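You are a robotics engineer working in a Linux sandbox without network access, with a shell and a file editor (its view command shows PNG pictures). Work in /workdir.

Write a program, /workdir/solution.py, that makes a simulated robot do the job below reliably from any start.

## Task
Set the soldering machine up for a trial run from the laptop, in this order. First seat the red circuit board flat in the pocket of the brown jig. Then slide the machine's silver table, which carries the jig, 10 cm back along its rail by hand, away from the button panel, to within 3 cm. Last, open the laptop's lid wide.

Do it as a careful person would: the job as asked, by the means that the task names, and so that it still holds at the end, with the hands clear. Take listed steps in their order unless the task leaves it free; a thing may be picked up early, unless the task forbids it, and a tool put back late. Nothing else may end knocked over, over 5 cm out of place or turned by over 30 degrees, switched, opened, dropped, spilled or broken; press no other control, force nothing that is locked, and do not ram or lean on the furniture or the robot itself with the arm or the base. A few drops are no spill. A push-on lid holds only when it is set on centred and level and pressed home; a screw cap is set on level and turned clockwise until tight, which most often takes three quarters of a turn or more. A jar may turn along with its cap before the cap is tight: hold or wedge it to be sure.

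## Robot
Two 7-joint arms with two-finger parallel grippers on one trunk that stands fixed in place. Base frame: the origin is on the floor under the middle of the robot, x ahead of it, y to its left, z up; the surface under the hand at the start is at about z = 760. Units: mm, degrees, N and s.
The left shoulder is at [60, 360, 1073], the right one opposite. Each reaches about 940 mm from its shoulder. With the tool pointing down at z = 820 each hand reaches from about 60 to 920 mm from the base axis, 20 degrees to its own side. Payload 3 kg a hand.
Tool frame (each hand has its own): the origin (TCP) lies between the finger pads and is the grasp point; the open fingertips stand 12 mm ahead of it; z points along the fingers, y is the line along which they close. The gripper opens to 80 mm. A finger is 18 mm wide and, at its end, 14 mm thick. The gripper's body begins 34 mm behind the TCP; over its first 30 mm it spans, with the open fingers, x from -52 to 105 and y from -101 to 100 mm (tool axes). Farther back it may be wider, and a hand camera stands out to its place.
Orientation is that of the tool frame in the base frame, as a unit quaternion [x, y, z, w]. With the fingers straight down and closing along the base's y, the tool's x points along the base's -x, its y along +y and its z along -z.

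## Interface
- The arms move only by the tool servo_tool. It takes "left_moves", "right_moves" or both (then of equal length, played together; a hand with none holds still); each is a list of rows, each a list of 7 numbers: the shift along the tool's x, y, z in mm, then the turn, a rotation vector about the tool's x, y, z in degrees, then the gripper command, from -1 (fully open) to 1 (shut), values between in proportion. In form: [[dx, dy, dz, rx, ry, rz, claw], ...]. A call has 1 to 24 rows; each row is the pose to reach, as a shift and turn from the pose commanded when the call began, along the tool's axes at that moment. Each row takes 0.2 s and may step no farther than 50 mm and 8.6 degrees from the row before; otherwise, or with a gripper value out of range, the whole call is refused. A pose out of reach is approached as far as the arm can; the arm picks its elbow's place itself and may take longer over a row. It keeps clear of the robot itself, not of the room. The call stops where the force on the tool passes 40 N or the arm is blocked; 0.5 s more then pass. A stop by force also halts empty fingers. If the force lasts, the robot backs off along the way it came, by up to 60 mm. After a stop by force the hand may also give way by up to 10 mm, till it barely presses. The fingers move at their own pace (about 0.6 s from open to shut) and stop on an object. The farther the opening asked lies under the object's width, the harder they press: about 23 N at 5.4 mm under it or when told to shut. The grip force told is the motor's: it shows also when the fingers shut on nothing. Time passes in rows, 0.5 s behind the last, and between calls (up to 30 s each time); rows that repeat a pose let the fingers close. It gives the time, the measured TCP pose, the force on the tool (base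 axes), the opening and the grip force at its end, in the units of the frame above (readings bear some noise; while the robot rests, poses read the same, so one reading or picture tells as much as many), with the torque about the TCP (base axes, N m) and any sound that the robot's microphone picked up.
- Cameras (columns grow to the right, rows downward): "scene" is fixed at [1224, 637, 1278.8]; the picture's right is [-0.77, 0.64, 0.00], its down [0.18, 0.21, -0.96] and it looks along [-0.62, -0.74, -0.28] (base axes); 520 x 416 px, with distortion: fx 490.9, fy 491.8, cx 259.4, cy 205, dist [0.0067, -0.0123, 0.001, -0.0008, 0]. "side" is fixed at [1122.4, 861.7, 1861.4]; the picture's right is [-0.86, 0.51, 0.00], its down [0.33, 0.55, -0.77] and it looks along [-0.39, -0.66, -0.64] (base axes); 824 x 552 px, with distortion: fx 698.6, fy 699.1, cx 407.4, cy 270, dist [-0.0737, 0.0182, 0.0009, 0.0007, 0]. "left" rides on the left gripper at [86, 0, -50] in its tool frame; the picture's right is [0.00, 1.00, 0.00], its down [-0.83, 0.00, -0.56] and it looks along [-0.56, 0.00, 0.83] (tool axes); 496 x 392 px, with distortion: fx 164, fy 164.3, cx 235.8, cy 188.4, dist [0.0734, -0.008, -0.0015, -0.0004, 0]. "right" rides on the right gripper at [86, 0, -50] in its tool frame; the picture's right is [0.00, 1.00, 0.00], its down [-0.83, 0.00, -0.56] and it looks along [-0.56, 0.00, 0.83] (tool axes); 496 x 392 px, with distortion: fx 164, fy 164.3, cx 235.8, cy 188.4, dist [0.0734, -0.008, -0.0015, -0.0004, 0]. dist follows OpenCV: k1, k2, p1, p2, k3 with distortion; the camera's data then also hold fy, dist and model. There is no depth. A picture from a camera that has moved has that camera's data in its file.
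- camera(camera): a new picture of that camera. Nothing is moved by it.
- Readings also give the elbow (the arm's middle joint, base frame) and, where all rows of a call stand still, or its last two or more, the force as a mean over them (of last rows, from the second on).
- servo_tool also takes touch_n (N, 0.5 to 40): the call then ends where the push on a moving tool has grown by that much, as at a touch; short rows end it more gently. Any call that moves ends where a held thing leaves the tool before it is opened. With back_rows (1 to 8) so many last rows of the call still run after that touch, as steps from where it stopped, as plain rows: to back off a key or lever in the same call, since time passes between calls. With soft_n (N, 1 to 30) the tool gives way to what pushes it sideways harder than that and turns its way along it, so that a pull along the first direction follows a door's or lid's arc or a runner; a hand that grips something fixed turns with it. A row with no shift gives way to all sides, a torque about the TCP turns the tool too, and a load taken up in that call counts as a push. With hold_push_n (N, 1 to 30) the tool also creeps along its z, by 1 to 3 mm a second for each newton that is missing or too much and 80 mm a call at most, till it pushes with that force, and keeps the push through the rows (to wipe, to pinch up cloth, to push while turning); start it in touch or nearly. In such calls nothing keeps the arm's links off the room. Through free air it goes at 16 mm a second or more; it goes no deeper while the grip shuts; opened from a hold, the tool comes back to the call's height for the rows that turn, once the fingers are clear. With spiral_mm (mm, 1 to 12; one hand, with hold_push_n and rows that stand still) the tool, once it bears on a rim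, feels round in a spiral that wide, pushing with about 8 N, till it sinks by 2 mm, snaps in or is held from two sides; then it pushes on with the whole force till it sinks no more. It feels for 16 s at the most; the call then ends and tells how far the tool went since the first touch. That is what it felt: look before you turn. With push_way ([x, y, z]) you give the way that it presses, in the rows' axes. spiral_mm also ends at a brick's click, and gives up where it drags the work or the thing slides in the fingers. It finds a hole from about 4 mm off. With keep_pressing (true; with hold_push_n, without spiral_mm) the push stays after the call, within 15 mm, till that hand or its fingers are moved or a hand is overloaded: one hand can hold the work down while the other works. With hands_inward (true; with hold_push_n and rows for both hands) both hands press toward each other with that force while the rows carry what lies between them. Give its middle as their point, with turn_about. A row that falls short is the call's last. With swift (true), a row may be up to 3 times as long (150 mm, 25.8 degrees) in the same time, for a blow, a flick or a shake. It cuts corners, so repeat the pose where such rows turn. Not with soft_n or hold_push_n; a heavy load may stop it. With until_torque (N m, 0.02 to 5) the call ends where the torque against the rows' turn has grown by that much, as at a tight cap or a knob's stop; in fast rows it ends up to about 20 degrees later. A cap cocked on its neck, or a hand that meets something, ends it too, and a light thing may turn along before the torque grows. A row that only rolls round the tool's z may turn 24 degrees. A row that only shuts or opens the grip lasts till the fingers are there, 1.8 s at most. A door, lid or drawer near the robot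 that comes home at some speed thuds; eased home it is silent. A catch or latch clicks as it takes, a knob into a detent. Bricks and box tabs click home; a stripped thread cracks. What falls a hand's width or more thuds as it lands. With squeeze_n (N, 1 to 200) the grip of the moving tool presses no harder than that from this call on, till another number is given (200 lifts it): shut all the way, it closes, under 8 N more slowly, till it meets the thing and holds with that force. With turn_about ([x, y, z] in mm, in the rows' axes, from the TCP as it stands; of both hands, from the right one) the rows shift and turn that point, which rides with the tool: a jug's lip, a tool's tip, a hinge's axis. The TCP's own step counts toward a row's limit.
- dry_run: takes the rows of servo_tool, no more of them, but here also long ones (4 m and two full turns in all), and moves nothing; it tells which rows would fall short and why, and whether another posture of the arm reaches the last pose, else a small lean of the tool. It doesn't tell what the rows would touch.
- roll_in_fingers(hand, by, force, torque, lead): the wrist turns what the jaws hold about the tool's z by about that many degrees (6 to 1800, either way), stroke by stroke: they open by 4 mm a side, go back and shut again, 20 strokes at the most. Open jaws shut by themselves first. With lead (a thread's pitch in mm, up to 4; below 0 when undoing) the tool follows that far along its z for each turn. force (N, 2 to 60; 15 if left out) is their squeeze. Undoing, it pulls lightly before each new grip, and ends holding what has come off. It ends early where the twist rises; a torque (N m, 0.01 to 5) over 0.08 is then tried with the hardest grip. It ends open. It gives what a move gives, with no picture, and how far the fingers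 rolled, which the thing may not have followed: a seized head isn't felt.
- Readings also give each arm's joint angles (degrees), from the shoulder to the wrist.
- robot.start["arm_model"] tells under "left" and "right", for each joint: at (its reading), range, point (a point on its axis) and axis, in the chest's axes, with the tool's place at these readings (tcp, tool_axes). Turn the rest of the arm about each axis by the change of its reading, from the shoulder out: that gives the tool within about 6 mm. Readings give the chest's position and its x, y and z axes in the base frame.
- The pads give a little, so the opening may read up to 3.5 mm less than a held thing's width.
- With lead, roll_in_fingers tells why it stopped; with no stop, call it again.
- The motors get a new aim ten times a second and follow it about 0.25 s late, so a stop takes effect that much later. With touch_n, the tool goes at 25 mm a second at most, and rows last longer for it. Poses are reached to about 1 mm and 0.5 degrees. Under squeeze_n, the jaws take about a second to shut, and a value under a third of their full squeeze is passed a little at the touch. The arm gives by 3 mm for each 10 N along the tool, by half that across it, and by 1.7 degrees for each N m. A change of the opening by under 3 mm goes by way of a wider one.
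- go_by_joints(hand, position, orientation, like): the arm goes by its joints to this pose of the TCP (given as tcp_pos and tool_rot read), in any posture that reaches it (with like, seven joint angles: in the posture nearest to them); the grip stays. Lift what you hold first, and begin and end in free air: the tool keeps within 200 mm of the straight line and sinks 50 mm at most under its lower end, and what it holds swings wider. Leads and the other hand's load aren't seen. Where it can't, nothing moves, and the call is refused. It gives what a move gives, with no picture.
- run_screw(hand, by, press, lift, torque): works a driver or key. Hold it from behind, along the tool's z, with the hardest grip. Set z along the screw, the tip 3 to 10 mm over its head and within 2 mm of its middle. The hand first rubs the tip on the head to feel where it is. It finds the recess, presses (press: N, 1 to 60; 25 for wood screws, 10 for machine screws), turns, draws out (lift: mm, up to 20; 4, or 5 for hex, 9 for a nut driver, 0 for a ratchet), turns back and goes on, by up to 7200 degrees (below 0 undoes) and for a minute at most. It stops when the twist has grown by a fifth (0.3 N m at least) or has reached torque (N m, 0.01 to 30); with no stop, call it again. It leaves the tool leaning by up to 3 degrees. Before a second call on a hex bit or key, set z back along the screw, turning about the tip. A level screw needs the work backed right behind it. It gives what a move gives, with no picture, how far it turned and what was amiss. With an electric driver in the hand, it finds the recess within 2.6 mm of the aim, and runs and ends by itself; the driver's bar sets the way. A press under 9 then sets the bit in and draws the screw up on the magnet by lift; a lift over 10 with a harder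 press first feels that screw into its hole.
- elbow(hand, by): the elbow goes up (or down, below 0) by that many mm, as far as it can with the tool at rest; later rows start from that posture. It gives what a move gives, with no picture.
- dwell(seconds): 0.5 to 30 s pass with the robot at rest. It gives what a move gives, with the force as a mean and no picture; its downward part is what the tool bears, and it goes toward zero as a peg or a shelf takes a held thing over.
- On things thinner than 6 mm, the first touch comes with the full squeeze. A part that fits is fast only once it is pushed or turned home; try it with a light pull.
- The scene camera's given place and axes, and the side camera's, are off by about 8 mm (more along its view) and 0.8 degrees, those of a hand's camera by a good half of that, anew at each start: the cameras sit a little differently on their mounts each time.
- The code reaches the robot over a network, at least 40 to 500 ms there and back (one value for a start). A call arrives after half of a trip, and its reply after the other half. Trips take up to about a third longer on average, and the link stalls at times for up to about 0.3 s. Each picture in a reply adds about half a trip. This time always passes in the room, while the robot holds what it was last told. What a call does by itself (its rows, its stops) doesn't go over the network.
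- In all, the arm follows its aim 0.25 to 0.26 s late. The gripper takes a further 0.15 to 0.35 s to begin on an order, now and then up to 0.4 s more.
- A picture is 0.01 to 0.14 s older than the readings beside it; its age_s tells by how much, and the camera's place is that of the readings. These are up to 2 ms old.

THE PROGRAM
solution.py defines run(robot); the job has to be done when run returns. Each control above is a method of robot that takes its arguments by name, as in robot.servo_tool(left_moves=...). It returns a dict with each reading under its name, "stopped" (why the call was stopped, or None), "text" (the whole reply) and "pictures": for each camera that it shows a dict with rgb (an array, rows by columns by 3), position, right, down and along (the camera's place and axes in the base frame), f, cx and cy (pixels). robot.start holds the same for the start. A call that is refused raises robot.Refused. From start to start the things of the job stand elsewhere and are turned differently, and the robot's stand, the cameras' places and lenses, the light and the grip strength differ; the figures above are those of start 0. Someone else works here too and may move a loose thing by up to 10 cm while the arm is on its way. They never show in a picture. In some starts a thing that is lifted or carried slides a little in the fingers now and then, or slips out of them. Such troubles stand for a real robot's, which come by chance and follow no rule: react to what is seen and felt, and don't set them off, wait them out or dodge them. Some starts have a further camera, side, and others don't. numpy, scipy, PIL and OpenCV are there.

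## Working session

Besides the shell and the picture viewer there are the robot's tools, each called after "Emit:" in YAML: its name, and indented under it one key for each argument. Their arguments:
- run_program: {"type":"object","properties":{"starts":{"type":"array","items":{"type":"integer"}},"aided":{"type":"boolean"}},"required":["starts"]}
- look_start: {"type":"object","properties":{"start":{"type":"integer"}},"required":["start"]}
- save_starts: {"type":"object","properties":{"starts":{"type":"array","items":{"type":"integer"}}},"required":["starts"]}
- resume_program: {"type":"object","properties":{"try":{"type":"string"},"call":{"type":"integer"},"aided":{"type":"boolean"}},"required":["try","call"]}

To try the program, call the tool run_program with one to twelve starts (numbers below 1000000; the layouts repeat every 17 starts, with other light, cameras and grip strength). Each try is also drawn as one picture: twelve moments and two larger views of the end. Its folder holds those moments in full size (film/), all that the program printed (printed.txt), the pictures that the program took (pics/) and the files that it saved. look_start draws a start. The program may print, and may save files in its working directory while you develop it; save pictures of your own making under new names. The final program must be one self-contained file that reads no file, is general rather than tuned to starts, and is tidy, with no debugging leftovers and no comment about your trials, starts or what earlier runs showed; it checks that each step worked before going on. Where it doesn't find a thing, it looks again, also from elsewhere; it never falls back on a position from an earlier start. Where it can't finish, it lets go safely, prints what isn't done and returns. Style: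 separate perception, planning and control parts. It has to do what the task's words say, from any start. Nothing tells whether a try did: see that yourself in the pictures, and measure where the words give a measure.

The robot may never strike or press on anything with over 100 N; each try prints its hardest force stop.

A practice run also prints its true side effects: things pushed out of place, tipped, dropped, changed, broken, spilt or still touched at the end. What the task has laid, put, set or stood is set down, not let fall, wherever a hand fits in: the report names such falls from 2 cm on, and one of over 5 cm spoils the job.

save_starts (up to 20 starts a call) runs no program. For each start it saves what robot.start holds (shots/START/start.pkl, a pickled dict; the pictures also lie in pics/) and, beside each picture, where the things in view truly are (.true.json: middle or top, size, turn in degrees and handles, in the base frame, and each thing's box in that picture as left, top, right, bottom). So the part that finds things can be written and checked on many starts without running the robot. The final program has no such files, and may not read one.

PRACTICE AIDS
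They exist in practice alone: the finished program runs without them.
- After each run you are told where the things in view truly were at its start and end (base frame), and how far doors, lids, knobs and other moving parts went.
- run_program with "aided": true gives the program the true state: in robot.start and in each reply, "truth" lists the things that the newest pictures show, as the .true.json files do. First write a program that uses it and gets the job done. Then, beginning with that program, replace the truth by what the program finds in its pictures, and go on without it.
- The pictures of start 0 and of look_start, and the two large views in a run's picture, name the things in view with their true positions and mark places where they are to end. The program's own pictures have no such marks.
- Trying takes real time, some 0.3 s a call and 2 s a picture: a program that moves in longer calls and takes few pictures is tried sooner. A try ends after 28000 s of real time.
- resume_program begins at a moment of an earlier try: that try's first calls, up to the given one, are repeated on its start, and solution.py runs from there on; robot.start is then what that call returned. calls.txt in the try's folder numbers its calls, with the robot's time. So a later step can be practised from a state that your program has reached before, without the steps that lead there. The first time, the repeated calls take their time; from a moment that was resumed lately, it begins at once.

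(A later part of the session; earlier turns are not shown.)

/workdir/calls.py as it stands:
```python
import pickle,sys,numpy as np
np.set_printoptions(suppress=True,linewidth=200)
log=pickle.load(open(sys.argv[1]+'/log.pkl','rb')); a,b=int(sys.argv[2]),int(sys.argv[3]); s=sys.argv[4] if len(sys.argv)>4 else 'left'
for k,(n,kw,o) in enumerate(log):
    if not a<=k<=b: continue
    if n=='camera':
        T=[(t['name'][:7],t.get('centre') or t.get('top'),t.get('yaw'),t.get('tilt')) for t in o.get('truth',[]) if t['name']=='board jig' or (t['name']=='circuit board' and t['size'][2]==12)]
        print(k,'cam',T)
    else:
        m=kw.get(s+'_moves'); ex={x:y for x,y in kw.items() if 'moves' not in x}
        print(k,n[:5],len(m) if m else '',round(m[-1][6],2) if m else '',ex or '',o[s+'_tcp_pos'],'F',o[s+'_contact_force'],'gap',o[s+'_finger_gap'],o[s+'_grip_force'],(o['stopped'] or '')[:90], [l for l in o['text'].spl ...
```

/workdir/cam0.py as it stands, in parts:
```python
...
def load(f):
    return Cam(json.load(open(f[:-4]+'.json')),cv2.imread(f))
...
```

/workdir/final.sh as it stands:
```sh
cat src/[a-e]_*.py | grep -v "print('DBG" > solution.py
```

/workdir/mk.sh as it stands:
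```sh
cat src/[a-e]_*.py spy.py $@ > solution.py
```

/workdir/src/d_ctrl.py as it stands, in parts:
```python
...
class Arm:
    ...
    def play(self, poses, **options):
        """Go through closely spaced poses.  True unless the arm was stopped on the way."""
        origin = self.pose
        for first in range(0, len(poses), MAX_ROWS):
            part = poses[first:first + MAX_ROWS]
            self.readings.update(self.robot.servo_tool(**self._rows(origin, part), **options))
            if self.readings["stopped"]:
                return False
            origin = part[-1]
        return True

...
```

View /workdir/runs/031_start221/film.png

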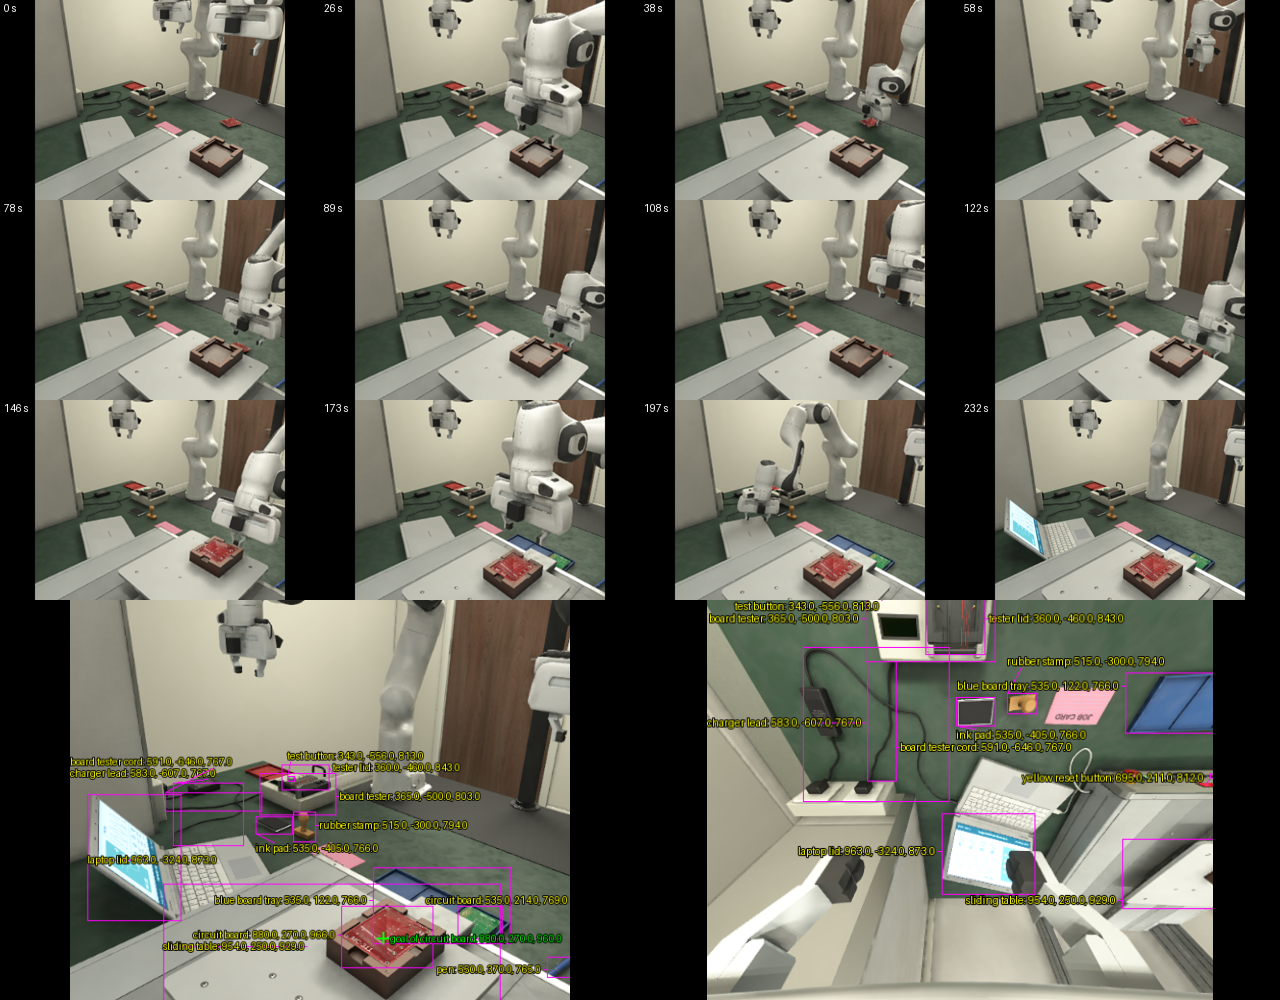

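View /workdir/runs/031_start228/film.png

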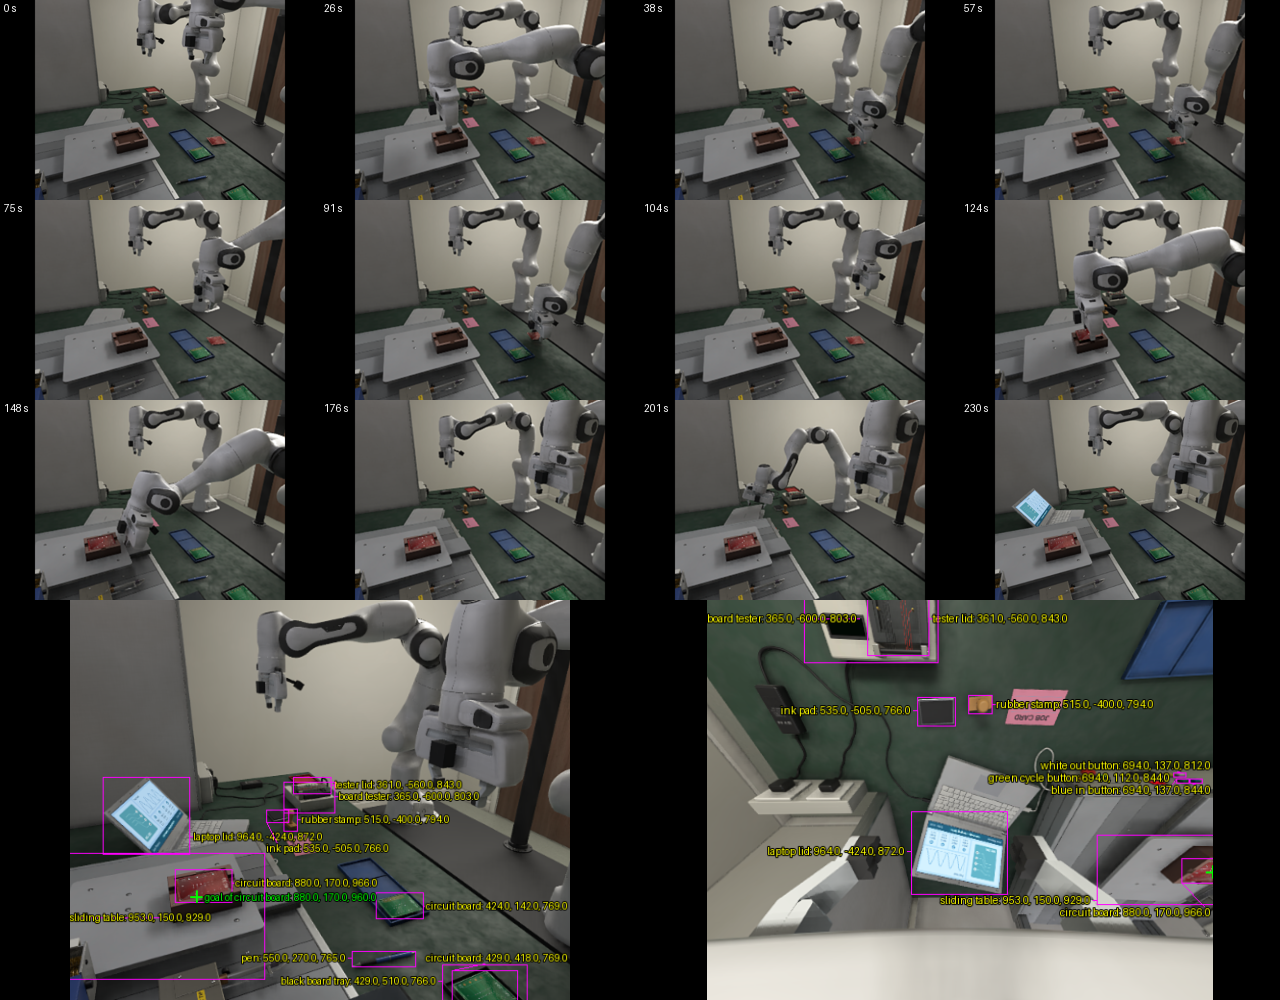

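```bash
cd /workdir && ls runs/031_start222/pics | grep -v json | tr '\n' ' '; python3 - <<'E'
import glob,cv2,numpy as np
fs=sorted(glob.glob('runs/031_start222/pics/*left.png'))
fs=fs[-9:]
ims=[]
for f in fs:
    im=cv2.imread(f)[80:320,110:370]; im=cv2.resize(im,None,fx=1.8,fy=1.8,interpolation=cv2.INTER_CUBIC); cv2.putText(im,f.split('/')[-1][:3],(4,20),0,0.7,(0,255,255),2); ims.append(im)
cv2.imwrite('v/a.png',np.vstack([np.hstack(ims[i:i+3]) for i in range(0,9,3)]))
E
for s in 219 221 223 225 226 227 228; do echo; echo $s; paste -sd' ' runs/031_start$s/calls.txt | sed -E 's/[0-9]+ [0-9.]+ s //g; s/servo_tool/S/g; s/camera/C/g; s/ //g'; done
```

```text
000_left.png 000_right.png 000_scene.png 000_side.png 003_left.png 005_left.png 008_left.png 010_left.png 012_left.png 015_left.png 019_left.png 023_left.png 025_left.png 026_left.png 031_left.png 035_left.png 038_left.png 040_left.png 042_left.png 045_left.png 047_left.png 054_left.png 065_left.png 084_left.png 091_left.png 097_right.png 099_right.png 124_right.png 
219
SSCSCSCSCSCSCSSCSSCSCCSSSCSSCSSSSSCSCSCCSSSCSSCSCSCSCSCSCSSSSSCSSSSSSSSSSSSSCSSSSCSSSSCSCSSSSSSSSSSSSSSSSSCSS

221
SSCSCSCSCSCSCSSCSSCSCCSSSCSSCSSSSSCSSCSCCSSSCSSCSSSSSCSSCSCCSSSSCSSCSSSSSCSSCSCCSSSSCSSCSCSCSCSSSSSCSSSSSSSSSSSSSCSSSSCSSSSCSCSSSSSSSSSSSSSSSSSCSS

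223
SSCSCSCSCSCSCSSCSSCSCCSSSCSSCSSCSCSCSCSCSSSSSCSSSSSSSSSSSSSCSSSSCSSSSCSCSSSSSSSSSSSSSSSSSCSS

225
SSCSCSCSCSCSCSSCSSCSCCSSSCSSCSSCSCSCSCSCSCSCSCSCSSSSSCSSSSSSSSCSSSSSSSSSSSSSCSSSSCSSSSCSCSSSSSSSSSSSSSSSSSCSS

226
SSCSCSCSCSCSCSSCSSCSCCSSSCSSCSSCSCSCSCSCSCSCSCSCSSSSSCSSSSSSSSSSSSSCSSSSCSSSSCSCSSSSSSSSSSSSSSSSSCSS

227
SSCSCSCSCSCSCSSCSSCSCCSSSCSSCSCSCSCSCSCSSSSSCSSSSSSSSSSSSSCSSSSCSSSSCSCSSSSSSSSSSSSSSSSSCSS

228
SSCSCSCSCSCSCSSCSSCSCCSSSCSSSSSSCSCSCCSSSCSSCSSSSSCSSCSCCSSSCSSCSSSSSCSSCSCCSSSCSSCSCSCSCSCSSSSSCSSSSSSSSSSSSSCSSSSCSSSSCSCSCSCSSSSSSSSSSSSSSSSSCSS
```

View /workdir/v/a.png

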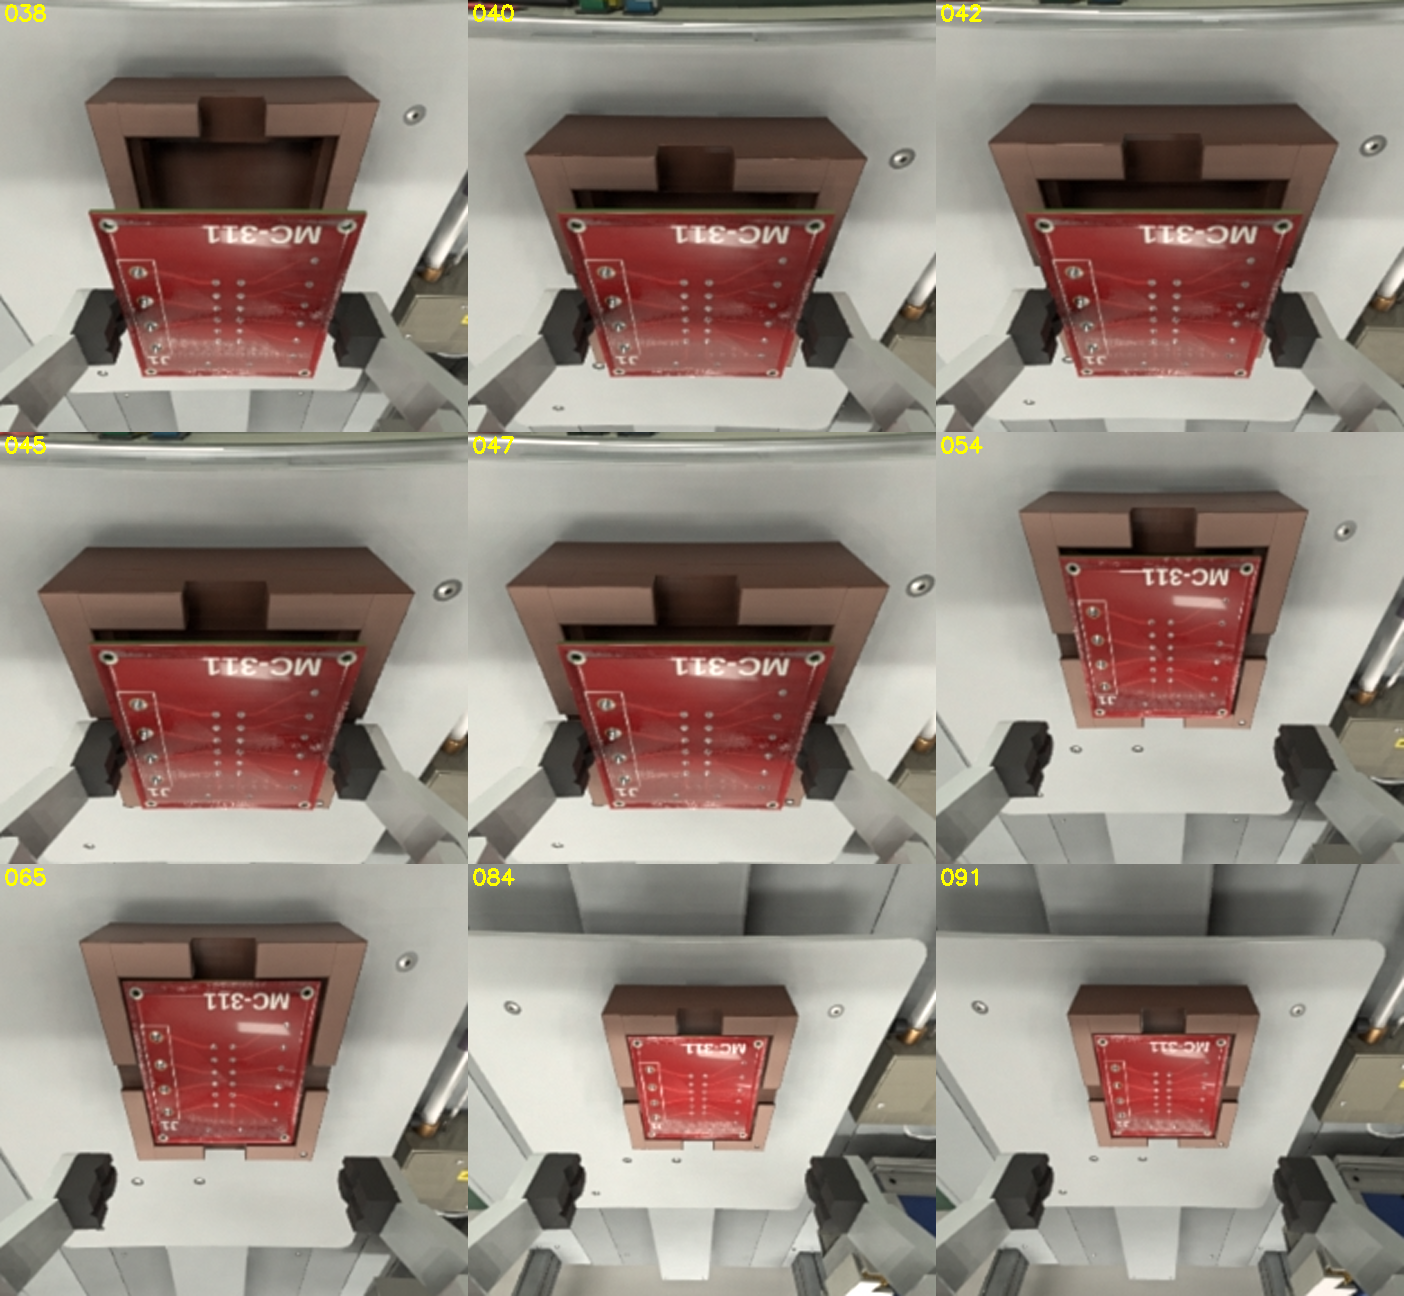

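```bash
cd /workdir && cmp solution.py final_v3.py && sh mk.sh && cat spy.py
```

```text
import pickle as _pk, traceback as _tb
class _Spy:
    def __init__(s,r): s._r=r; s.log=[('start',{},r.start)]; s.start=r.start; s.Refused=r.Refused
    def __getattr__(s,n):
        f=getattr(s._r,n)
        def g(**kw):
            o=f(**kw); s.log.append((n,kw,o)); return o
        return g
_run=run
def run(robot):
    import sys, io
    s=_Spy(robot); old=sys.stdout; sys.stdout=open('log.txt','w')
    try: _run(s)
    except Exception: old.write(_tb.format_exc()[-900:])
    finally:
        sys.stdout.close(); sys.stdout=old; _pk.dump(s.log,open('log.pkl','wb'))
def ps(p): return 'None' if not p else '%s yaw %.2f tilt %.2f'%(np.round(p.pos,2),p.yaw,p.tilt)
np.set_printoptions(suppress=True)
```

Emit:
run_program:
  starts: [222]
  aided: true

```text
start 222: the program ran to its end; ended at 147 s after 96 calls; force stops 0; side effects: none; picture: runs/032_start222/film.png
truly, at the start (base frame, mm): circuit board middle [371.0, 11.0, 766.0], turned -168.0 degrees; jig pocket top [780.0, 170.0, 960.0], turned -90.0 degrees; sliding table middle [853.0, 150.0, 929.0], slid to -0.0 (shut 0.0, open 380.0); laptop lid middle [802.0, -365.0, 791.0], turned to -0.0 degrees (shut 0.0, open 135.0); board jig middle [780.0, 170.0, 956.0], turned -90.0 degrees; soldering station switch middle [689.0, 513.0, 964.0], turned to -12.0 degrees (shut -12.0, open 12.0); blue in button middle [695.0, 137.0, 844.0], slid to -0.0 (shut 0.0, open 3.0); green cycle button middle [695.0, 112.0, 844.0], slid to -0.0 (shut 0.0, open 3.0)
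truly, at the end (base frame, mm): circuit board middle [879.0, 169.0, 966.0], turned -90.0 degrees; jig pocket top [879.0, 170.0, 960.0], turned -90.0 degrees; sliding table middle [953.0, 150.0, 929.0], slid to 99.8 (shut 0.0, open 380.0); laptop lid middle [963.0, -424.0, 873.0], turned to 127.5 degrees (shut 0.0, open 135.0); circuit board middle [489.0, 418.0, 769.0], turned -90.0 degrees; tester lid middle [360.0, -560.0, 843.0], turned to -0.0 degrees (shut 0.0, open 105.0); pen middle [550.0, 270.0, 765.0], turned -8.0 degrees; rubber stamp middle [515.0, -400.0, 794.0], turned -85.0 degrees; ink pad middle [535.0, -505.0, 766.0], turned -88.0 degrees; circuit board middle [489.0, 510.0, 769.0], turned -92.0 degrees; blue in button middle [695.0, 137.0, 844.0], slid to -0.0 (shut 0.0, open 3.0); circuit board middle [484.0, 142.0, 769.0], turned -91.0 degrees; black board tray middle [489.0, 510.0, 766.0], turned -90.0 degrees; green cycle button middle [695.0, 112.0, 844.0], slid to -0.0 (shut 0.0, open 3.0); board tester middle [365.0, -600.0, 803.0], turned -90.0 degrees; white out button middle [695.0, 137.0, 812.0], slid to -0.0 (shut 0.0, open 3.0)
truly, parts that move: sliding table slides from 0 (shut) to 380 (open) mm: -0 at the start, -0 to 99.8 on the way, 99.8 at the end; laptop lid turns from 0 (shut) to 135 (open) degrees: -0 at the start, -0 to 127.5 on the way, 127.5 at the end; soldering station switch turns from -12 (shut) to 12 (open) degrees: -12 at the start, -12 to -12 on the way, -12 at the end; blue in button slides from 0 (shut) to 3 (open) mm: -0 at the start, -0 to -0 on the way, -0 at the end; green cycle button slides from 0 (shut) to 3 (open) mm: -0 at the start, -0 to -0 on the way, -0 at the end; tester lid turns from 0 (shut) to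 105 (open) degrees: -0 at the start, -0 to -0 on the way, -0 at the end; table power switch turns from -12 (shut) to 12 (open) degrees: 12 at the start, 12 to 12 on the way, 12 at the end; splash guard turns from 0 (shut) to 105 (open) degrees: -0 at the start, -0 to -0 on the way, -0 at the end
```

```bash
cd /workdir && cat > solution.py <<'E'
def run(robot):
    s = robot.start
    print(s.get("stopped"), s["left_tcp_pos"], s["left_contact_force"])
E
```

```text
(no output)
```

Emit:
resume_program:
  try: "031_start222"
  call: 49
  aided: true

```text
start 222: the program ran to its end; ended at 70 s after 0 calls; force stops 0; side effects: board is still touched; picture: runs/033_start222/film.png
truly, at the start (base frame, mm): circuit board middle [371.0, 11.0, 766.0], turned -168.0 degrees; jig pocket top [780.0, 170.0, 960.0], turned -90.0 degrees; sliding table middle [853.0, 150.0, 929.0], slid to -0.0 (shut 0.0, open 380.0); laptop lid middle [802.0, -365.0, 791.0], turned to -0.0 degrees (shut 0.0, open 135.0); board jig middle [780.0, 170.0, 956.0], turned -90.0 degrees; soldering station switch middle [689.0, 513.0, 964.0], turned to -12.0 degrees (shut -12.0, open 12.0); blue in button middle [695.0, 137.0, 844.0], slid to -0.0 (shut 0.0, open 3.0); green cycle button middle [695.0, 112.0, 844.0], slid to -0.0 (shut 0.0, open 3.0)
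truly, at the end (base frame, mm): circuit board middle [780.0, 171.0, 966.0], turned -90.0 degrees; jig pocket top [780.0, 171.0, 960.0], turned -90.0 degrees; sliding table middle [853.0, 150.0, 929.0], slid to 0.0 (shut 0.0, open 380.0); laptop lid middle [802.0, -365.0, 791.0], turned to -0.0 degrees (shut 0.0, open 135.0); board jig middle [780.0, 171.0, 956.0], turned -90.0 degrees; blue in button middle [695.0, 137.0, 844.0], slid to -0.0 (shut 0.0, open 3.0); green cycle button middle [695.0, 112.0, 844.0], slid to -0.0 (shut 0.0, open 3.0); white out button middle [695.0, 137.0, 812.0], slid to -0.0 (shut 0.0, open 3.0); yellow reset button middle [695.0, 111.0, 812.0], slid to -0.0 (shut 0.0, open 3.0); soldering iron middle [874.0, 379.0, 905.0], turned -90.0 degrees; table power switch middle [695.0, -73.0, 816.0], turned to 12.0 degrees (shut -12.0, open 12.0); red emergency stop middle [681.0, -102.0, 822.0], slid to 0.0 (shut 0.0, open 6.0); pen middle [550.0, 270.0, 765.0], turned -8.0 degrees; right brass roller brush middle [1084.0, 323.0, 993.0], turned to 0.0 degrees (shut 0.0, open 360.0); splash guard middle [1093.0, 314.0, 1013.0], turned to -0.0 degrees (shut 0.0, open 105.0); dross tray middle [1084.0, 328.0, 962.0], turned -90.0 degrees
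truly, parts that move: sliding table slides from 0 (shut) to 380 (open) mm: -0 at the start, -0 to -0 on the way, 0 at the end; laptop lid turns from 0 (shut) to 135 (open) degrees: -0 at the start, -0 to -0 on the way, -0 at the end; soldering station switch turns from -12 (shut) to 12 (open) degrees: -12 at the start, -12 to -12 on the way, -12 at the end; blue in button slides from 0 (shut) to 3 (open) mm: -0 at the start, -0 to -0 on the way, -0 at the end; green cycle button slides from 0 (shut) to 3 (open) mm: -0 at the start, -0 to -0 on the way, -0 at the end; tester lid turns from 0 (shut) to 105 (open) degrees: -0 at the start, -0 to -0 on the way, -0 at the end; table power switch turns from -12 (shut) to 12 (open) degrees: 12 at the start, 12 to 12 on the way, 12 at the end; right brass roller brush turns from 0 (shut) to 360 (open) degrees: 0 at the start, 0 to 0 on the way, 0 at the end
None [781.0, 169.6, 984.3] [0.5, -0.4, 5.8]
```

Emit:
resume_program:
  try: "031_start222"
  call: 58
  aided: true

```text
start 222: the program ran to its end; ended at 87 s after 0 calls; force stops 0; side effects: table is still touched; picture: runs/034_start222/film.png
truly, at the start (base frame, mm): circuit board middle [371.0, 11.0, 766.0], turned -168.0 degrees; jig pocket top [780.0, 170.0, 960.0], turned -90.0 degrees; sliding table middle [853.0, 150.0, 929.0], slid to -0.0 (shut 0.0, open 380.0); laptop lid middle [802.0, -365.0, 791.0], turned to -0.0 degrees (shut 0.0, open 135.0); board jig middle [780.0, 170.0, 956.0], turned -90.0 degrees; soldering station switch middle [689.0, 513.0, 964.0], turned to -12.0 degrees (shut -12.0, open 12.0); blue in button middle [695.0, 137.0, 844.0], slid to -0.0 (shut 0.0, open 3.0); green cycle button middle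 [695.0, 112.0, 844.0], slid to -0.0 (shut 0.0, open 3.0)
truly, at the end (base frame, mm): circuit board middle [871.0, 171.0, 966.0], turned -90.0 degrees; jig pocket top [871.0, 171.0, 960.0], turned -90.0 degrees; sliding table middle [945.0, 150.0, 929.0], slid to 91.2 (shut 0.0, open 380.0); laptop lid middle [802.0, -365.0, 791.0], turned to -0.0 degrees (shut 0.0, open 135.0); board jig middle [871.0, 171.0, 956.0], turned -90.0 degrees; blue in button middle [695.0, 137.0, 844.0], slid to -0.0 (shut 0.0, open 3.0); green cycle button middle [695.0, 112.0, 844.0], slid to -0.0 (shut 0.0, open 3.0); white out button middle [695.0, 137.0, 812.0], slid to -0.0 (shut 0.0, open 3.0); yellow reset button middle [695.0, 111.0, 812.0], slid to -0.0 (shut 0.0, open 3.0); soldering iron middle [874.0, 379.0, 905.0], turned -90.0 degrees; table power switch middle [695.0, -73.0, 816.0], turned to 12.0 degrees (shut -12.0, open 12.0); pen middle [550.0, 270.0, 765.0], turned -8.0 degrees; red emergency stop middle [681.0, -102.0, 822.0], slid to 0.0 (shut 0.0, open 6.0); circuit board middle [484.0, 142.0, 769.0], turned -91.0 degrees; dross tray middle [1084.0, 328.0, 962.0], turned -90.0 degrees; splash guard middle [1093.0, 314.0, 1013.0], turned to -0.0 degrees (shut 0.0, open 105.0)
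truly, parts that move: sliding table slides from 0 (shut) to 380 (open) mm: -0 at the start, -0 to 91.2 on the way, 91.2 at the end; laptop lid turns from 0 (shut) to 135 (open) degrees: -0 at the start, -0 to -0 on the way, -0 at the end; soldering station switch turns from -12 (shut) to 12 (open) degrees: -12 at the start, -12 to -12 on the way, -12 at the end; blue in button slides from 0 (shut) to 3 (open) mm: -0 at the start, -0 to -0 on the way, -0 at the end; green cycle button slides from 0 (shut) to 3 (open) mm: -0 at the start, -0 to -0 on the way, -0 at the end; white out button slides from 0 (shut) to 3 (open) mm: -0 at the start, -0 to -0 on the way, -0 at the end; yellow reset button slides from 0 (shut) to 3 (open) mm: -0 at the start, -0 to -0 on the way, -0 at the end; table power switch turns from -12 (shut) to 12 (open) degrees: 12 at the start, 12 to 12 on the way, 12 at the end
None [779.3, 170.2, 937.9] [-21.3, 3.1, 0.8]
```

Emit:
resume_program:
  try: "031_start222"
  call: 95
  aided: true

```text
start 222: the program ran to its end; ended at 149 s after 0 calls; force stops 0; side effects: none; picture: runs/035_start222/film.png
truly, at the start (base frame, mm): circuit board middle [371.0, 11.0, 766.0], turned -168.0 degrees; jig pocket top [780.0, 170.0, 960.0], turned -90.0 degrees; sliding table middle [853.0, 150.0, 929.0], slid to -0.0 (shut 0.0, open 380.0); laptop lid middle [802.0, -365.0, 791.0], turned to -0.0 degrees (shut 0.0, open 135.0); board jig middle [780.0, 170.0, 956.0], turned -90.0 degrees; soldering station switch middle [689.0, 513.0, 964.0], turned to -12.0 degrees (shut -12.0, open 12.0); blue in button middle [695.0, 137.0, 844.0], slid to -0.0 (shut 0.0, open 3.0); green cycle button middle [695.0, 112.0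, 844.0], slid to -0.0 (shut 0.0, open 3.0)
truly, at the end (base frame, mm): circuit board middle [878.0, 171.0, 966.0], turned -90.0 degrees; jig pocket top [878.0, 171.0, 960.0], turned -90.0 degrees; sliding table middle [952.0, 150.0, 929.0], slid to 98.6 (shut 0.0, open 380.0); laptop lid middle [920.0, -408.0, 894.0], turned to 100.1 degrees (shut 0.0, open 135.0); enter key middle [789.0, -492.0, 785.0], slid to -0.0 (shut 0.0, open 2.0); barrel plug middle [809.0, -551.0, 773.0], turned -20.0 degrees; laptop middle [804.0, -365.0, 772.0], turned -110.0 degrees; circuit board middle [489.0, 418.0, 769.0], turned -90.0 degrees; pen middle [550.0, 270.0, 765.0], turned -8.0 degrees; board tester plug middle [723.0, -805.0, 830.0], turned -90.0 degrees; usb plug middle [850.0, -198.0, 772.0], turned 160.0 degrees; blue in button middle [695.0, 137.0, 844.0], slid to -0.0 (shut 0.0, open 3.0); circuit board middle [489.0, 510.0, 769.0], turned -92.0 degrees; circuit board middle [484.0, 142.0, 769.0], turned -91.0 degrees; black board tray middle [489.0, 510.0, 766.0], turned -90.0 degrees; green cycle button middle [695.0, 112.0, 844.0], slid to -0.0 (shut 0.0, open 3.0)
truly, parts that move: sliding table slides from 0 (shut) to 380 (open) mm: -0 at the start, -0 to 98.6 on the way, 98.6 at the end; laptop lid turns from 0 (shut) to 135 (open) degrees: -0 at the start, -0 to 100.1 on the way, 100.1 at the end; soldering station switch turns from -12 (shut) to 12 (open) degrees: -12 at the start, -12 to -12 on the way, -12 at the end; blue in button slides from 0 (shut) to 3 (open) mm: -0 at the start, -0 to -0 on the way, -0 at the end; green cycle button slides from 0 (shut) to 3 (open) mm: -0 at the start, -0 to -0 on the way, -0 at the end; white out button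 slides from 0 (shut) to 3 (open) mm: -0 at the start, -0 to -0 on the way, -0 at the end; yellow reset button slides from 0 (shut) to 3 (open) mm: -0 at the start, -0 to -0 on the way, -0 at the end; table power switch turns from -12 (shut) to 12 (open) degrees: 12 at the start, 12 to 12 on the way, 12 at the end
None [481.1, 326.7, 1145.0] [-0.2, 0.1, 0.4]
```

```bash
cd /workdir && python3 calls.py runs/032_start222 44 62 | cut -c1-220; python3 calls.py runs/032_start222 68 96 right | cut -c1-260; python3 - <<'E'
import pickle
log=pickle.load(open('runs/032_start222/log.pkl','rb'))
print(log[52][2]['text'][:1500])
E
```

```text
44 servo 1 -1.0  [777.9, 169.4, 998.1] F [0.4, -0.9, 0.1] gap 80.0 0.0  
45 servo 2 -1.0  [776.7, 170.0, 1006.2] F [-0.5, 0.3, 0.6] gap 80.0 0.1  
46 servo 2 -1.0  [789.7, 168.3, 1021.3] F [-0.4, 0.4, 0.5] gap 80.0 0.0  
47 cam [('circuit', [780.0, 169.0, 966.0], -90.0, 0), ('board j', [780.0, 170.0, 956.0], -90.0, 0), ('circuit', [484.0, 142.0, 769.0], -91.0, 0)]
48 servo 4 1.0  [665.3, 174.3, 1012.4] F [0.4, 0.2, -0.2] gap 0.0 20.8  
49 servo 16 1.0 {'touch_n': 2.5} [666.6, 168.4, 943.0] F [-0.1, -0.1, 0.2] gap 0.0 20.4  
50 servo 19 1.0 {'touch_n': 2.5} [687.4, 170.6, 942.2] F [-0.6, 0.0, 0.1] gap 0.0 20.3 stopped in row 9 (left hand): the force on the tool changed by as much as was asked; the c 
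51 servo 18 1.0  [781.4, 170.6, 942.5] F [-21.0, 3.7, 3.7] gap 0.0 20.2  
52 servo 3 1.0  [787.0, 170.4, 942.5] F [-21.5, 2.0, 3.4] gap 0.0 20.7  
53 servo 2 1.0  [777.7, 170.4, 941.9] F [0.2, 0.6, -0.3] gap 0.0 19.8  
54 servo 21 1.0 {'touch_n': 2.5} [787.1, 170.6, 942.5] F [-0.5, -0.1, 0.0] gap 0.0 19.9 stopped in row 5 (left hand): the force on the tool changed by as much as was asked; the c 
55 servo 3 1.0  [762.2, 170.9, 942.0] F [-0.3, -0.1, 0.4] gap 0.0 20.3  
56 servo 4 1.0  [762.9, 171.2, 1022.5] F [-0.1, -0.7, 0.5] gap 0.0 20.5  
57 servo 4 -1.0  [843.6, 170.7, 1027.9] F [0.5, -0.5, -0.3] gap 80.1 0.1  
58 servo 2 -1.0  [845.0, 171.0, 1028.6] F [-0.5, -0.5, 0.9] gap 80.1 0.0  
59 servo 4 -1.0  [844.7, 170.3, 1038.7] F [0.4, 0.0, -0.2] gap 80.1 0.1  
60 servo 2 -1.0  [844.5, 170.6, 1037.9] F [-0.4, -0.6, -0.3] gap 80.1 0.0  
61 cam [('circuit', [879.0, 169.0, 966.0], -90.0, 0), ('board j', [879.0, 170.0, 956.0], -90.0, 0)]
62 servo 3 -1.0  [844.6, 170.6, 1038.0] F [0.0, 0.3, -0.1] gap 80.1 0.0  
68 servo    [540.1, -476.0, 1180.6] F [-0.3, -0.4, 0.3] gap 80.0 0.1  
69 servo    [540.1, -475.9, 1180.6] F [0.0, -0.3, 0.4] gap 80.0 0.1  
70 servo 6 -1.0  [619.8, -280.7, 1118.1] F [0.8, -0.4, 0.4] gap 80.0 0.1  
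71 cam [('circuit', [879.0, 169.0, 966.0], -90.0, 0), ('circuit', [489.0, 418.0, 769.0], -90.0, 0), ('circuit', [489.0, 510.0, 769.0], -92.0, 0), ('circuit', [484.0, 142.0, 769.0], -91.0, 0)]
72 servo 5 -1.0  [709.3, -330.2, 1013.8] F [0.0, 0.2, -0.2] gap 80.0 0.0  
73 cam [('circuit', [879.0, 169.0, 966.0], -90.0, 0), ('circuit', [489.0, 418.0, 769.0], -90.0, 0), ('circuit', [489.0, 510.0, 769.0], -92.0, 0)]
74 servo 15 -1.0  [738.9, -451.4, 861.3] F [0.6, 0.1, -0.5] gap 80.0 0.2  
75 servo 8 -1.0 {'touch_n': 2.5} [739.7, -447.6, 830.7] F [0.0, -0.3, 0.6] gap 80.0 0.1  
76 servo 9 -1.0 {'touch_n': 2.5} [739.9, -449.3, 822.0] F [0.3, 0.3, 0.6] gap 80.0 0.1 stopped in row 6 (right hand): the force on the tool changed by as much as was asked; the  
77 servo 5 -1.0  [680.5, -429.2, 833.0] F [0.3, -0.3, 0.2] gap 80.0 0.0  
78 servo 7 -1.0 {'touch_n': 2.5} [681.2, -425.9, 810.5] F [0.1, -0.3, 0.4] gap 80.0 0.0  
79 servo 2 -1.0 {'touch_n': 2.5} [681.0, -427.3, 810.7] F [0.2, 0.3, 0.7] gap 80.0 0.0  
80 servo 18 -1.0 {'touch_n': 2.5} [707.9, -438.2, 811.5] F [-1.3, 0.4, -0.4] gap 80.0 0.1 stopped in row 12 (right hand): the force on the tool changed by as much as was asked; the 
81 servo 6 -1.0 {'hold_push_n': 9.0, 'push_way': [0.0009004956640405587, -0.9659819954502209, 0.25860776007994934]} [708.3, -438.1, 811.1] F [-7.6, 1.8, 0.5] gap 80.0 0.1  
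82 servo 18 -1.0 {'hold_push_n': 9.0, 'push_way': [0.0021805922898544177, -0.967716021899152, 0.25203362072736496]} [710.6, -438.7, 843.3] F [-7.2, 1.5, -2.2] gap 80.0 0.1  
83 servo 3 -1.0  [695.2, -432.8, 845.1] F [-0.6, 0.6, 0.2] gap 80.0 0.0  
84 servo 5 -1.0  [684.6, -429.1, 827.9] F [0.3, -0.5, -0.7] gap 80.0 0.2  
85 servo 10 -1.0 {'touch_n': 3.0} [709.4, -438.2, 826.2] F [-0.1, 0.0, 0.6] gap 80.0 0.0  
86 servo 24 -1.0  [774.5, -461.8, 973.4] F [-1.3, 1.2, -1.0] gap 80.0 0.1  
87 servo 24 -1.0  [904.0, -509.0, 1019.7] F [-0.2, 0.4, -0.3] gap 80.0 0.0  
88 servo 15 -1.0  [980.7, -537.0, 987.1] F [-0.1, -0.2, -0.1] gap 80.0 0.0  
89 servo 8 -1.0  [872.3, -500.5, 1048.3] F [1.2, 0.6, 0.3] gap 80.0 0.2  
90 servo 11 -1.0  [677.6, -519.4, 950.9] F [0.1, 0.1, -0.1] gap 80.0 0.1  
91 cam [('circuit', [879.0, 169.0, 966.0], -90.0, 0)]
92 servo 1 -1.0  [677.7, -519.6, 951.0] F [0.2, -0.3, 0.1] gap 80.0 0.1  
93 servo 8 -1.0  [534.1, -477.3, 1185.2] F [-0.3, 0.6, 0.3] gap 80.0 0.0  
94 servo 2 -1.0  [541.6, -480.2, 1178.1] F [0.2, 0.7, 0.3] gap 80.0 0.1  
clock: 75.2
left_tcp_pos: [787.0, 170.4, 942.5]
left_tool_rot: [0.002, 0.986, 0.002, 0.166]
left_contact_force: [-21.5, 2.0, 3.4]
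left_torque: [0.05, 0.15, 0.03]
left_finger_gap: 0.0
left_grip_force: 20.7
left_joint angles: [22.9, 35.8, -9.1, 92.7, -0.3, 33.5, 16.3]
left_elbow: [295.7, 275.7, 1281.1]
right_tcp_pos: [539.5, -475.6, 1181.0]
right_tool_rot: [0.0, 1.0, 0.0, 0.0]
right_contact_force: [-0.6, -0.2, 0.5]
right_torque: [0.0, 0.02, -0.02]
right_finger_gap: 80.0
right_grip_force: 0.1
right_joint angles: [-5.3, -12.4, -7.5, 116.1, -1.7, 76.2, -12.2]
right_elbow: [71.7, -372.9, 1402.1]
left joints allow a turn about the tool's z of: [250.0, -130.0]
chest position: [-0.7, 0.1, 1073.2]
chest axes: [[1.0, 0.0, 0.0007], [0.0, 1.0, -0.0001], [-0.0007, 0.0001, 1.0]]
```

```bash
cd /workdir && python3 - <<'E'
def d(run):
    t=0;o=[]
    for l in open(f'runs/{run}/calls.txt'):
        n,s,_,k=l.split()[:4]; o.append(f"{n}{k[0].upper()}:{float(s)-t:.1f}"); t=float(s)
    return o
for r in ('031_start222','032_start222'): print(r,' '.join(d(r)[20:]),'\n')
E
ls runs/031_start222/pics/*.json | tail -8; python3 -c "
import json,glob
for f in sorted(glob.glob('/workdir/runs/031_start222/pics/*.json'))[-8:]:
    j=json.load(open(f)); print(f[-14:],j['position'],j['along'])
"
```

```text
031_start222 21C:0.1 22C:0.2 23S:1.6 24S:1.0 25S:1.5 26C:0.1 27S:1.8 28S:1.4 29C:0.1 30S:5.5 31C:0.1 32S:2.2 33C:0.1 34S:1.4 35C:0.0 36S:1.6 37C:0.1 38S:1.2 39C:0.1 40S:1.4 41S:1.2 42S:1.0 43S:1.0 44S:0.9 45C:0.1 46S:1.8 47S:0.9 48S:2.2 49S:4.8 50S:0.9 51S:1.6 52S:1.0 53S:1.0 54C:0.0 55S:1.7 56S:3.8 57S:2.4 58S:4.1 59S:1.2 60S:1.0 61S:1.5 62S:1.2 63S:1.3 64S:1.7 65S:0.7 66S:0.9 67S:0.9 68C:0.0 69S:1.0 70S:0.9 71S:0.8 72S:0.8 73C:0.1 74S:1.0 75S:0.8 76S:3.2 77S:2.6 78C:0.0 79S:2.5 80C:0.1 81S:3.8 82S:0.9 83S:2.0 84S:1.6 85S:1.6 86S:1.9 87S:1.0 88S:3.0 89S:1.8 90S:4.2 91S:1.1 92S:1.6 93S:2.6 94S:5.4 95S:5.6 96S:3.7 97S:2.3 98S:2.8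 99C:0.0 100S:1.0 101S:2.1 

032_start222 21C:0.1 22C:0.2 23S:1.8 24S:1.0 25S:1.6 26C:0.0 27S:1.9 28S:1.3 29C:0.1 30S:5.5 31C:0.1 32S:2.1 33C:0.0 34S:1.2 35C:0.1 36S:1.4 37C:0.0 38S:1.3 39C:0.0 40S:1.4 41C:0.1 42S:1.4 43S:1.2 44S:1.1 45S:1.0 46S:1.0 47C:0.1 48S:1.8 49S:3.8 50S:2.4 51S:4.2 52S:1.2 53S:0.9 54S:1.5 55S:1.2 56S:1.4 57S:1.5 58S:0.8 59S:0.8 60S:0.8 61C:0.1 62S:1.0 63S:0.8 64S:0.9 65S:0.8 66C:0.1 67S:1.0 68S:0.9 69S:3.2 70S:1.9 71C:0.0 72S:1.8 73C:0.0 74S:3.8 75S:2.2 76S:1.7 77S:1.6 78S:2.0 79S:1.0 80S:3.0 81S:1.8 82S:4.1 83S:1.2 84S:1.6 85S:2.6 86S:5.4 87S:5.4 88S:3.6 89S:2.2 90S:2.9 91C:0.1 92S:1.0 93S:2.1 94S:1.0 

runs/031_start222/pics/047_left.json
runs/031_start222/pics/054_left.json
runs/031_start222/pics/065_left.json
runs/031_start222/pics/084_left.json
runs/031_start222/pics/091_left.json
runs/031_start222/pics/097_right.json
runs/031_start222/pics/099_right.json
runs/031_start222/pics/124_right.json
/047_left.json [692.7, 171.6, 1035.3] [0.5702, -0.0095, -0.8215]
/054_left.json [702.3, 172.0, 1071.3] [0.5636, -0.0065, -0.826]
/065_left.json [703.6, 172.5, 1072.2] [0.5584, -0.0039, -0.8295]
/084_left.json [751.4, 170.2, 1090.9] [0.6404, -0.0088, -0.7681]
/091_left.json [750.7, 171.8, 1094.1] [0.6382, -0.0073, -0.7698]
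097_right.json [535.3, -280.5, 1169.7] [0.5601, -0.0002, -0.8284]
099_right.json [625.9, -301.8, 1057.5] [0.5271, -0.1947, -0.8271]
124_right.json [579.7, -542.2, 953.4] [0.8681, 0.2281, -0.4409]
```

```bash
cd /workdir && cat > solution.py <<'E'
def run(robot):
    s = robot.start
    print(s.get("stopped"), s["left_tcp_pos"], s["left_contact_force"], s["right_tcp_pos"], s["right_contact_force"])
E
```

```text
(no output)
```

Emit:
resume_program:
  try: "031_start222"
  call: 36
  aided: true

```text
start 222: the program ran to its end; ended at 53 s after 0 calls; force stops 0; side effects: board is still touched; picture: runs/036_start222/film.png
truly, at the start (base frame, mm): circuit board middle [371.0, 11.0, 766.0], turned -168.0 degrees; jig pocket top [780.0, 170.0, 960.0], turned -90.0 degrees; sliding table middle [853.0, 150.0, 929.0], slid to -0.0 (shut 0.0, open 380.0); laptop lid middle [802.0, -365.0, 791.0], turned to -0.0 degrees (shut 0.0, open 135.0); board jig middle [780.0, 170.0, 956.0], turned -90.0 degrees; soldering station switch middle [689.0, 513.0, 964.0], turned to -12.0 degrees (shut -12.0, open 12.0); blue in button middle [695.0, 137.0, 844.0], slid to -0.0 (shut 0.0, open 3.0); green cycle button middle [695.0, 112.0, 844.0], slid to -0.0 (shut 0.0, open 3.0)
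truly, at the end (base frame, mm): circuit board middle [780.0, 170.0, 975.0], turned -91.0 degrees; jig pocket top [780.0, 170.0, 960.0], turned -90.0 degrees; sliding table middle [853.0, 150.0, 929.0], slid to -0.0 (shut 0.0, open 380.0); laptop lid middle [802.0, -365.0, 791.0], turned to -0.0 degrees (shut 0.0, open 135.0); board jig middle [780.0, 170.0, 956.0], turned -90.0 degrees; blue in button middle [695.0, 137.0, 844.0], slid to -0.0 (shut 0.0, open 3.0); green cycle button middle [695.0, 112.0, 844.0], slid to -0.0 (shut 0.0, open 3.0); white out button middle [695.0, 137.0, 812.0], slid to -0.0 (shut 0.0, open 3.0); yellow reset button middle [695.0, 111.0, 812.0], slid to -0.0 (shut 0.0, open 3.0); soldering iron middle [874.0, 379.0, 905.0], turned -90.0 degrees; table power switch middle [695.0, -73.0, 816.0], turned to 12.0 degrees (shut -12.0, open 12.0); red emergency stop middle [681.0, -102.0, 822.0], slid to 0.0 (shut 0.0, open 6.0); pen middle [550.0, 270.0, 765.0], turned -8.0 degrees; right brass roller brush middle [1084.0, 323.0, 993.0], turned to 0.0 degrees (shut 0.0, open 360.0); splash guard middle [1093.0, 314.0, 1013.0], turned to -0.0 degrees (shut 0.0, open 105.0); dross tray middle [1084.0, 328.0, 962.0], turned -90.0 degrees
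truly, parts that move: sliding table slides from 0 (shut) to 380 (open) mm: -0 at the start, -0 to -0 on the way, -0 at the end; laptop lid turns from 0 (shut) to 135 (open) degrees: -0 at the start, -0 to -0 on the way, -0 at the end; soldering station switch turns from -12 (shut) to 12 (open) degrees: -12 at the start, -12 to -12 on the way, -12 at the end; blue in button slides from 0 (shut) to 3 (open) mm: -0 at the start, -0 to -0 on the way, -0 at the end; green cycle button slides from 0 (shut) to 3 (open) mm: -0 at the start, -0 to -0 on the way, -0 at the end; tester lid turns from 0 (shut) to 105 (open) degrees: -0 at the start, -0 to -0 on the way, -0 at the end; table power switch turns from -12 (shut) to 12 (open) degrees: 12 at the start, 12 to 12 on the way, 12 at the end; right brass roller brush turns from 0 (shut) to 360 (open) degrees: 0 at the start, 0 to 0 on the way, 0 at the end
None [778.3, 169.5, 986.1] [-0.2, 0.1, 0.1] [540.1, -476.1, 1180.7] [0.4, 0.5, 0.4]
```

Emit:
resume_program:
  try: "031_start222"
  call: 88
  aided: true

```text
start 222: the program ran to its end; ended at 127 s after 0 calls; force stops 0; side effects: laptop lid is still touched; picture: runs/037_start222/film.png
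truly, at the start (base frame, mm): circuit board middle [371.0, 11.0, 766.0], turned -168.0 degrees; jig pocket top [780.0, 170.0, 960.0], turned -90.0 degrees; sliding table middle [853.0, 150.0, 929.0], slid to -0.0 (shut 0.0, open 380.0); laptop lid middle [802.0, -365.0, 791.0], turned to -0.0 degrees (shut 0.0, open 135.0); board jig middle [780.0, 170.0, 956.0], turned -90.0 degrees; soldering station switch middle [689.0, 513.0, 964.0], turned to -12.0 degrees (shut -12.0, open 12.0); blue in button middle [695.0, 137.0, 844.0], slid to -0.0 (shut 0.0, open 3.0); green cycle button middle [695.0, 112.0, 844.0], slid to -0.0 (shut 0.0, open 3.0)
truly, at the end (base frame, mm): circuit board middle [878.0, 171.0, 966.0], turned -90.0 degrees; jig pocket top [878.0, 171.0, 960.0], turned -90.0 degrees; sliding table middle [952.0, 150.0, 929.0], slid to 98.6 (shut 0.0, open 380.0); laptop lid middle [802.0, -365.0, 791.0], turned to -0.0 degrees (shut 0.0, open 135.0); laptop middle [804.0, -365.0, 772.0], turned -110.0 degrees; barrel plug middle [809.0, -551.0, 773.0], turned -20.0 degrees; ink pad middle [535.0, -505.0, 766.0], turned -88.0 degrees; rubber stamp middle [515.0, -400.0, 794.0], turned -85.0 degrees; job card middle [530.0, -260.0, 761.0], turned -93.0 degrees; usb lead middle [730.0, -176.0, 768.0]; usb plug middle [850.0, -198.0, 772.0], turned 160.0 degrees; charger lead middle [583.0, -707.0, 767.0]; board tester cord middle [591.0, -746.0, 767.0]; table power switch middle [695.0, -73.0, 816.0], turned to 12.0 degrees (shut -12.0, open 12.0); board tester plug middle [723.0, -805.0, 830.0], turned -90.0 degrees; tester lid middle [360.0, -560.0, 843.0], turned to -0.0 degrees (shut 0.0, open 105.0)
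truly, parts that move: sliding table slides from 0 (shut) to 380 (open) mm: -0 at the start, -0 to 98.6 on the way, 98.6 at the end; laptop lid turns from 0 (shut) to 135 (open) degrees: -0 at the start, -0 to -0 on the way, -0 at the end; soldering station switch turns from -12 (shut) to 12 (open) degrees: -12 at the start, -12 to -12 on the way, -12 at the end; blue in button slides from 0 (shut) to 3 (open) mm: -0 at the start, -0 to -0 on the way, -0 at the end; green cycle button slides from 0 (shut) to 3 (open) mm: -0 at the start, -0 to -0 on the way, -0 at the end; white out button slides from 0 (shut) to 3 (open) mm: -0 at the start, -0 to -0 on the way, -0 at the end; yellow reset button slides from 0 (shut) to 3 (open) mm: -0 at the start, -0 to -0 on the way, -0 at the end; table power switch turns from -12 (shut) to 12 (open) degrees: 12 at the start, 12 to 12 on the way, 12 at the end
stopped in row 12 (right hand): the force on the tool changed by as much as was asked; the commanded pose now lies on the row's line, as far along as the tool got [481.1, 326.7, 1145.0] [-0.2, 0.1, 0.4] [707.7, -438.8, 810.6] [-0.6, -1.5, -0.8]
```

```bash
cd /workdir && sh final.sh && cmp solution.py final_v3.py && cmp solution.py runs/031_start222/solution.py && echo same
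```

```text
same
```

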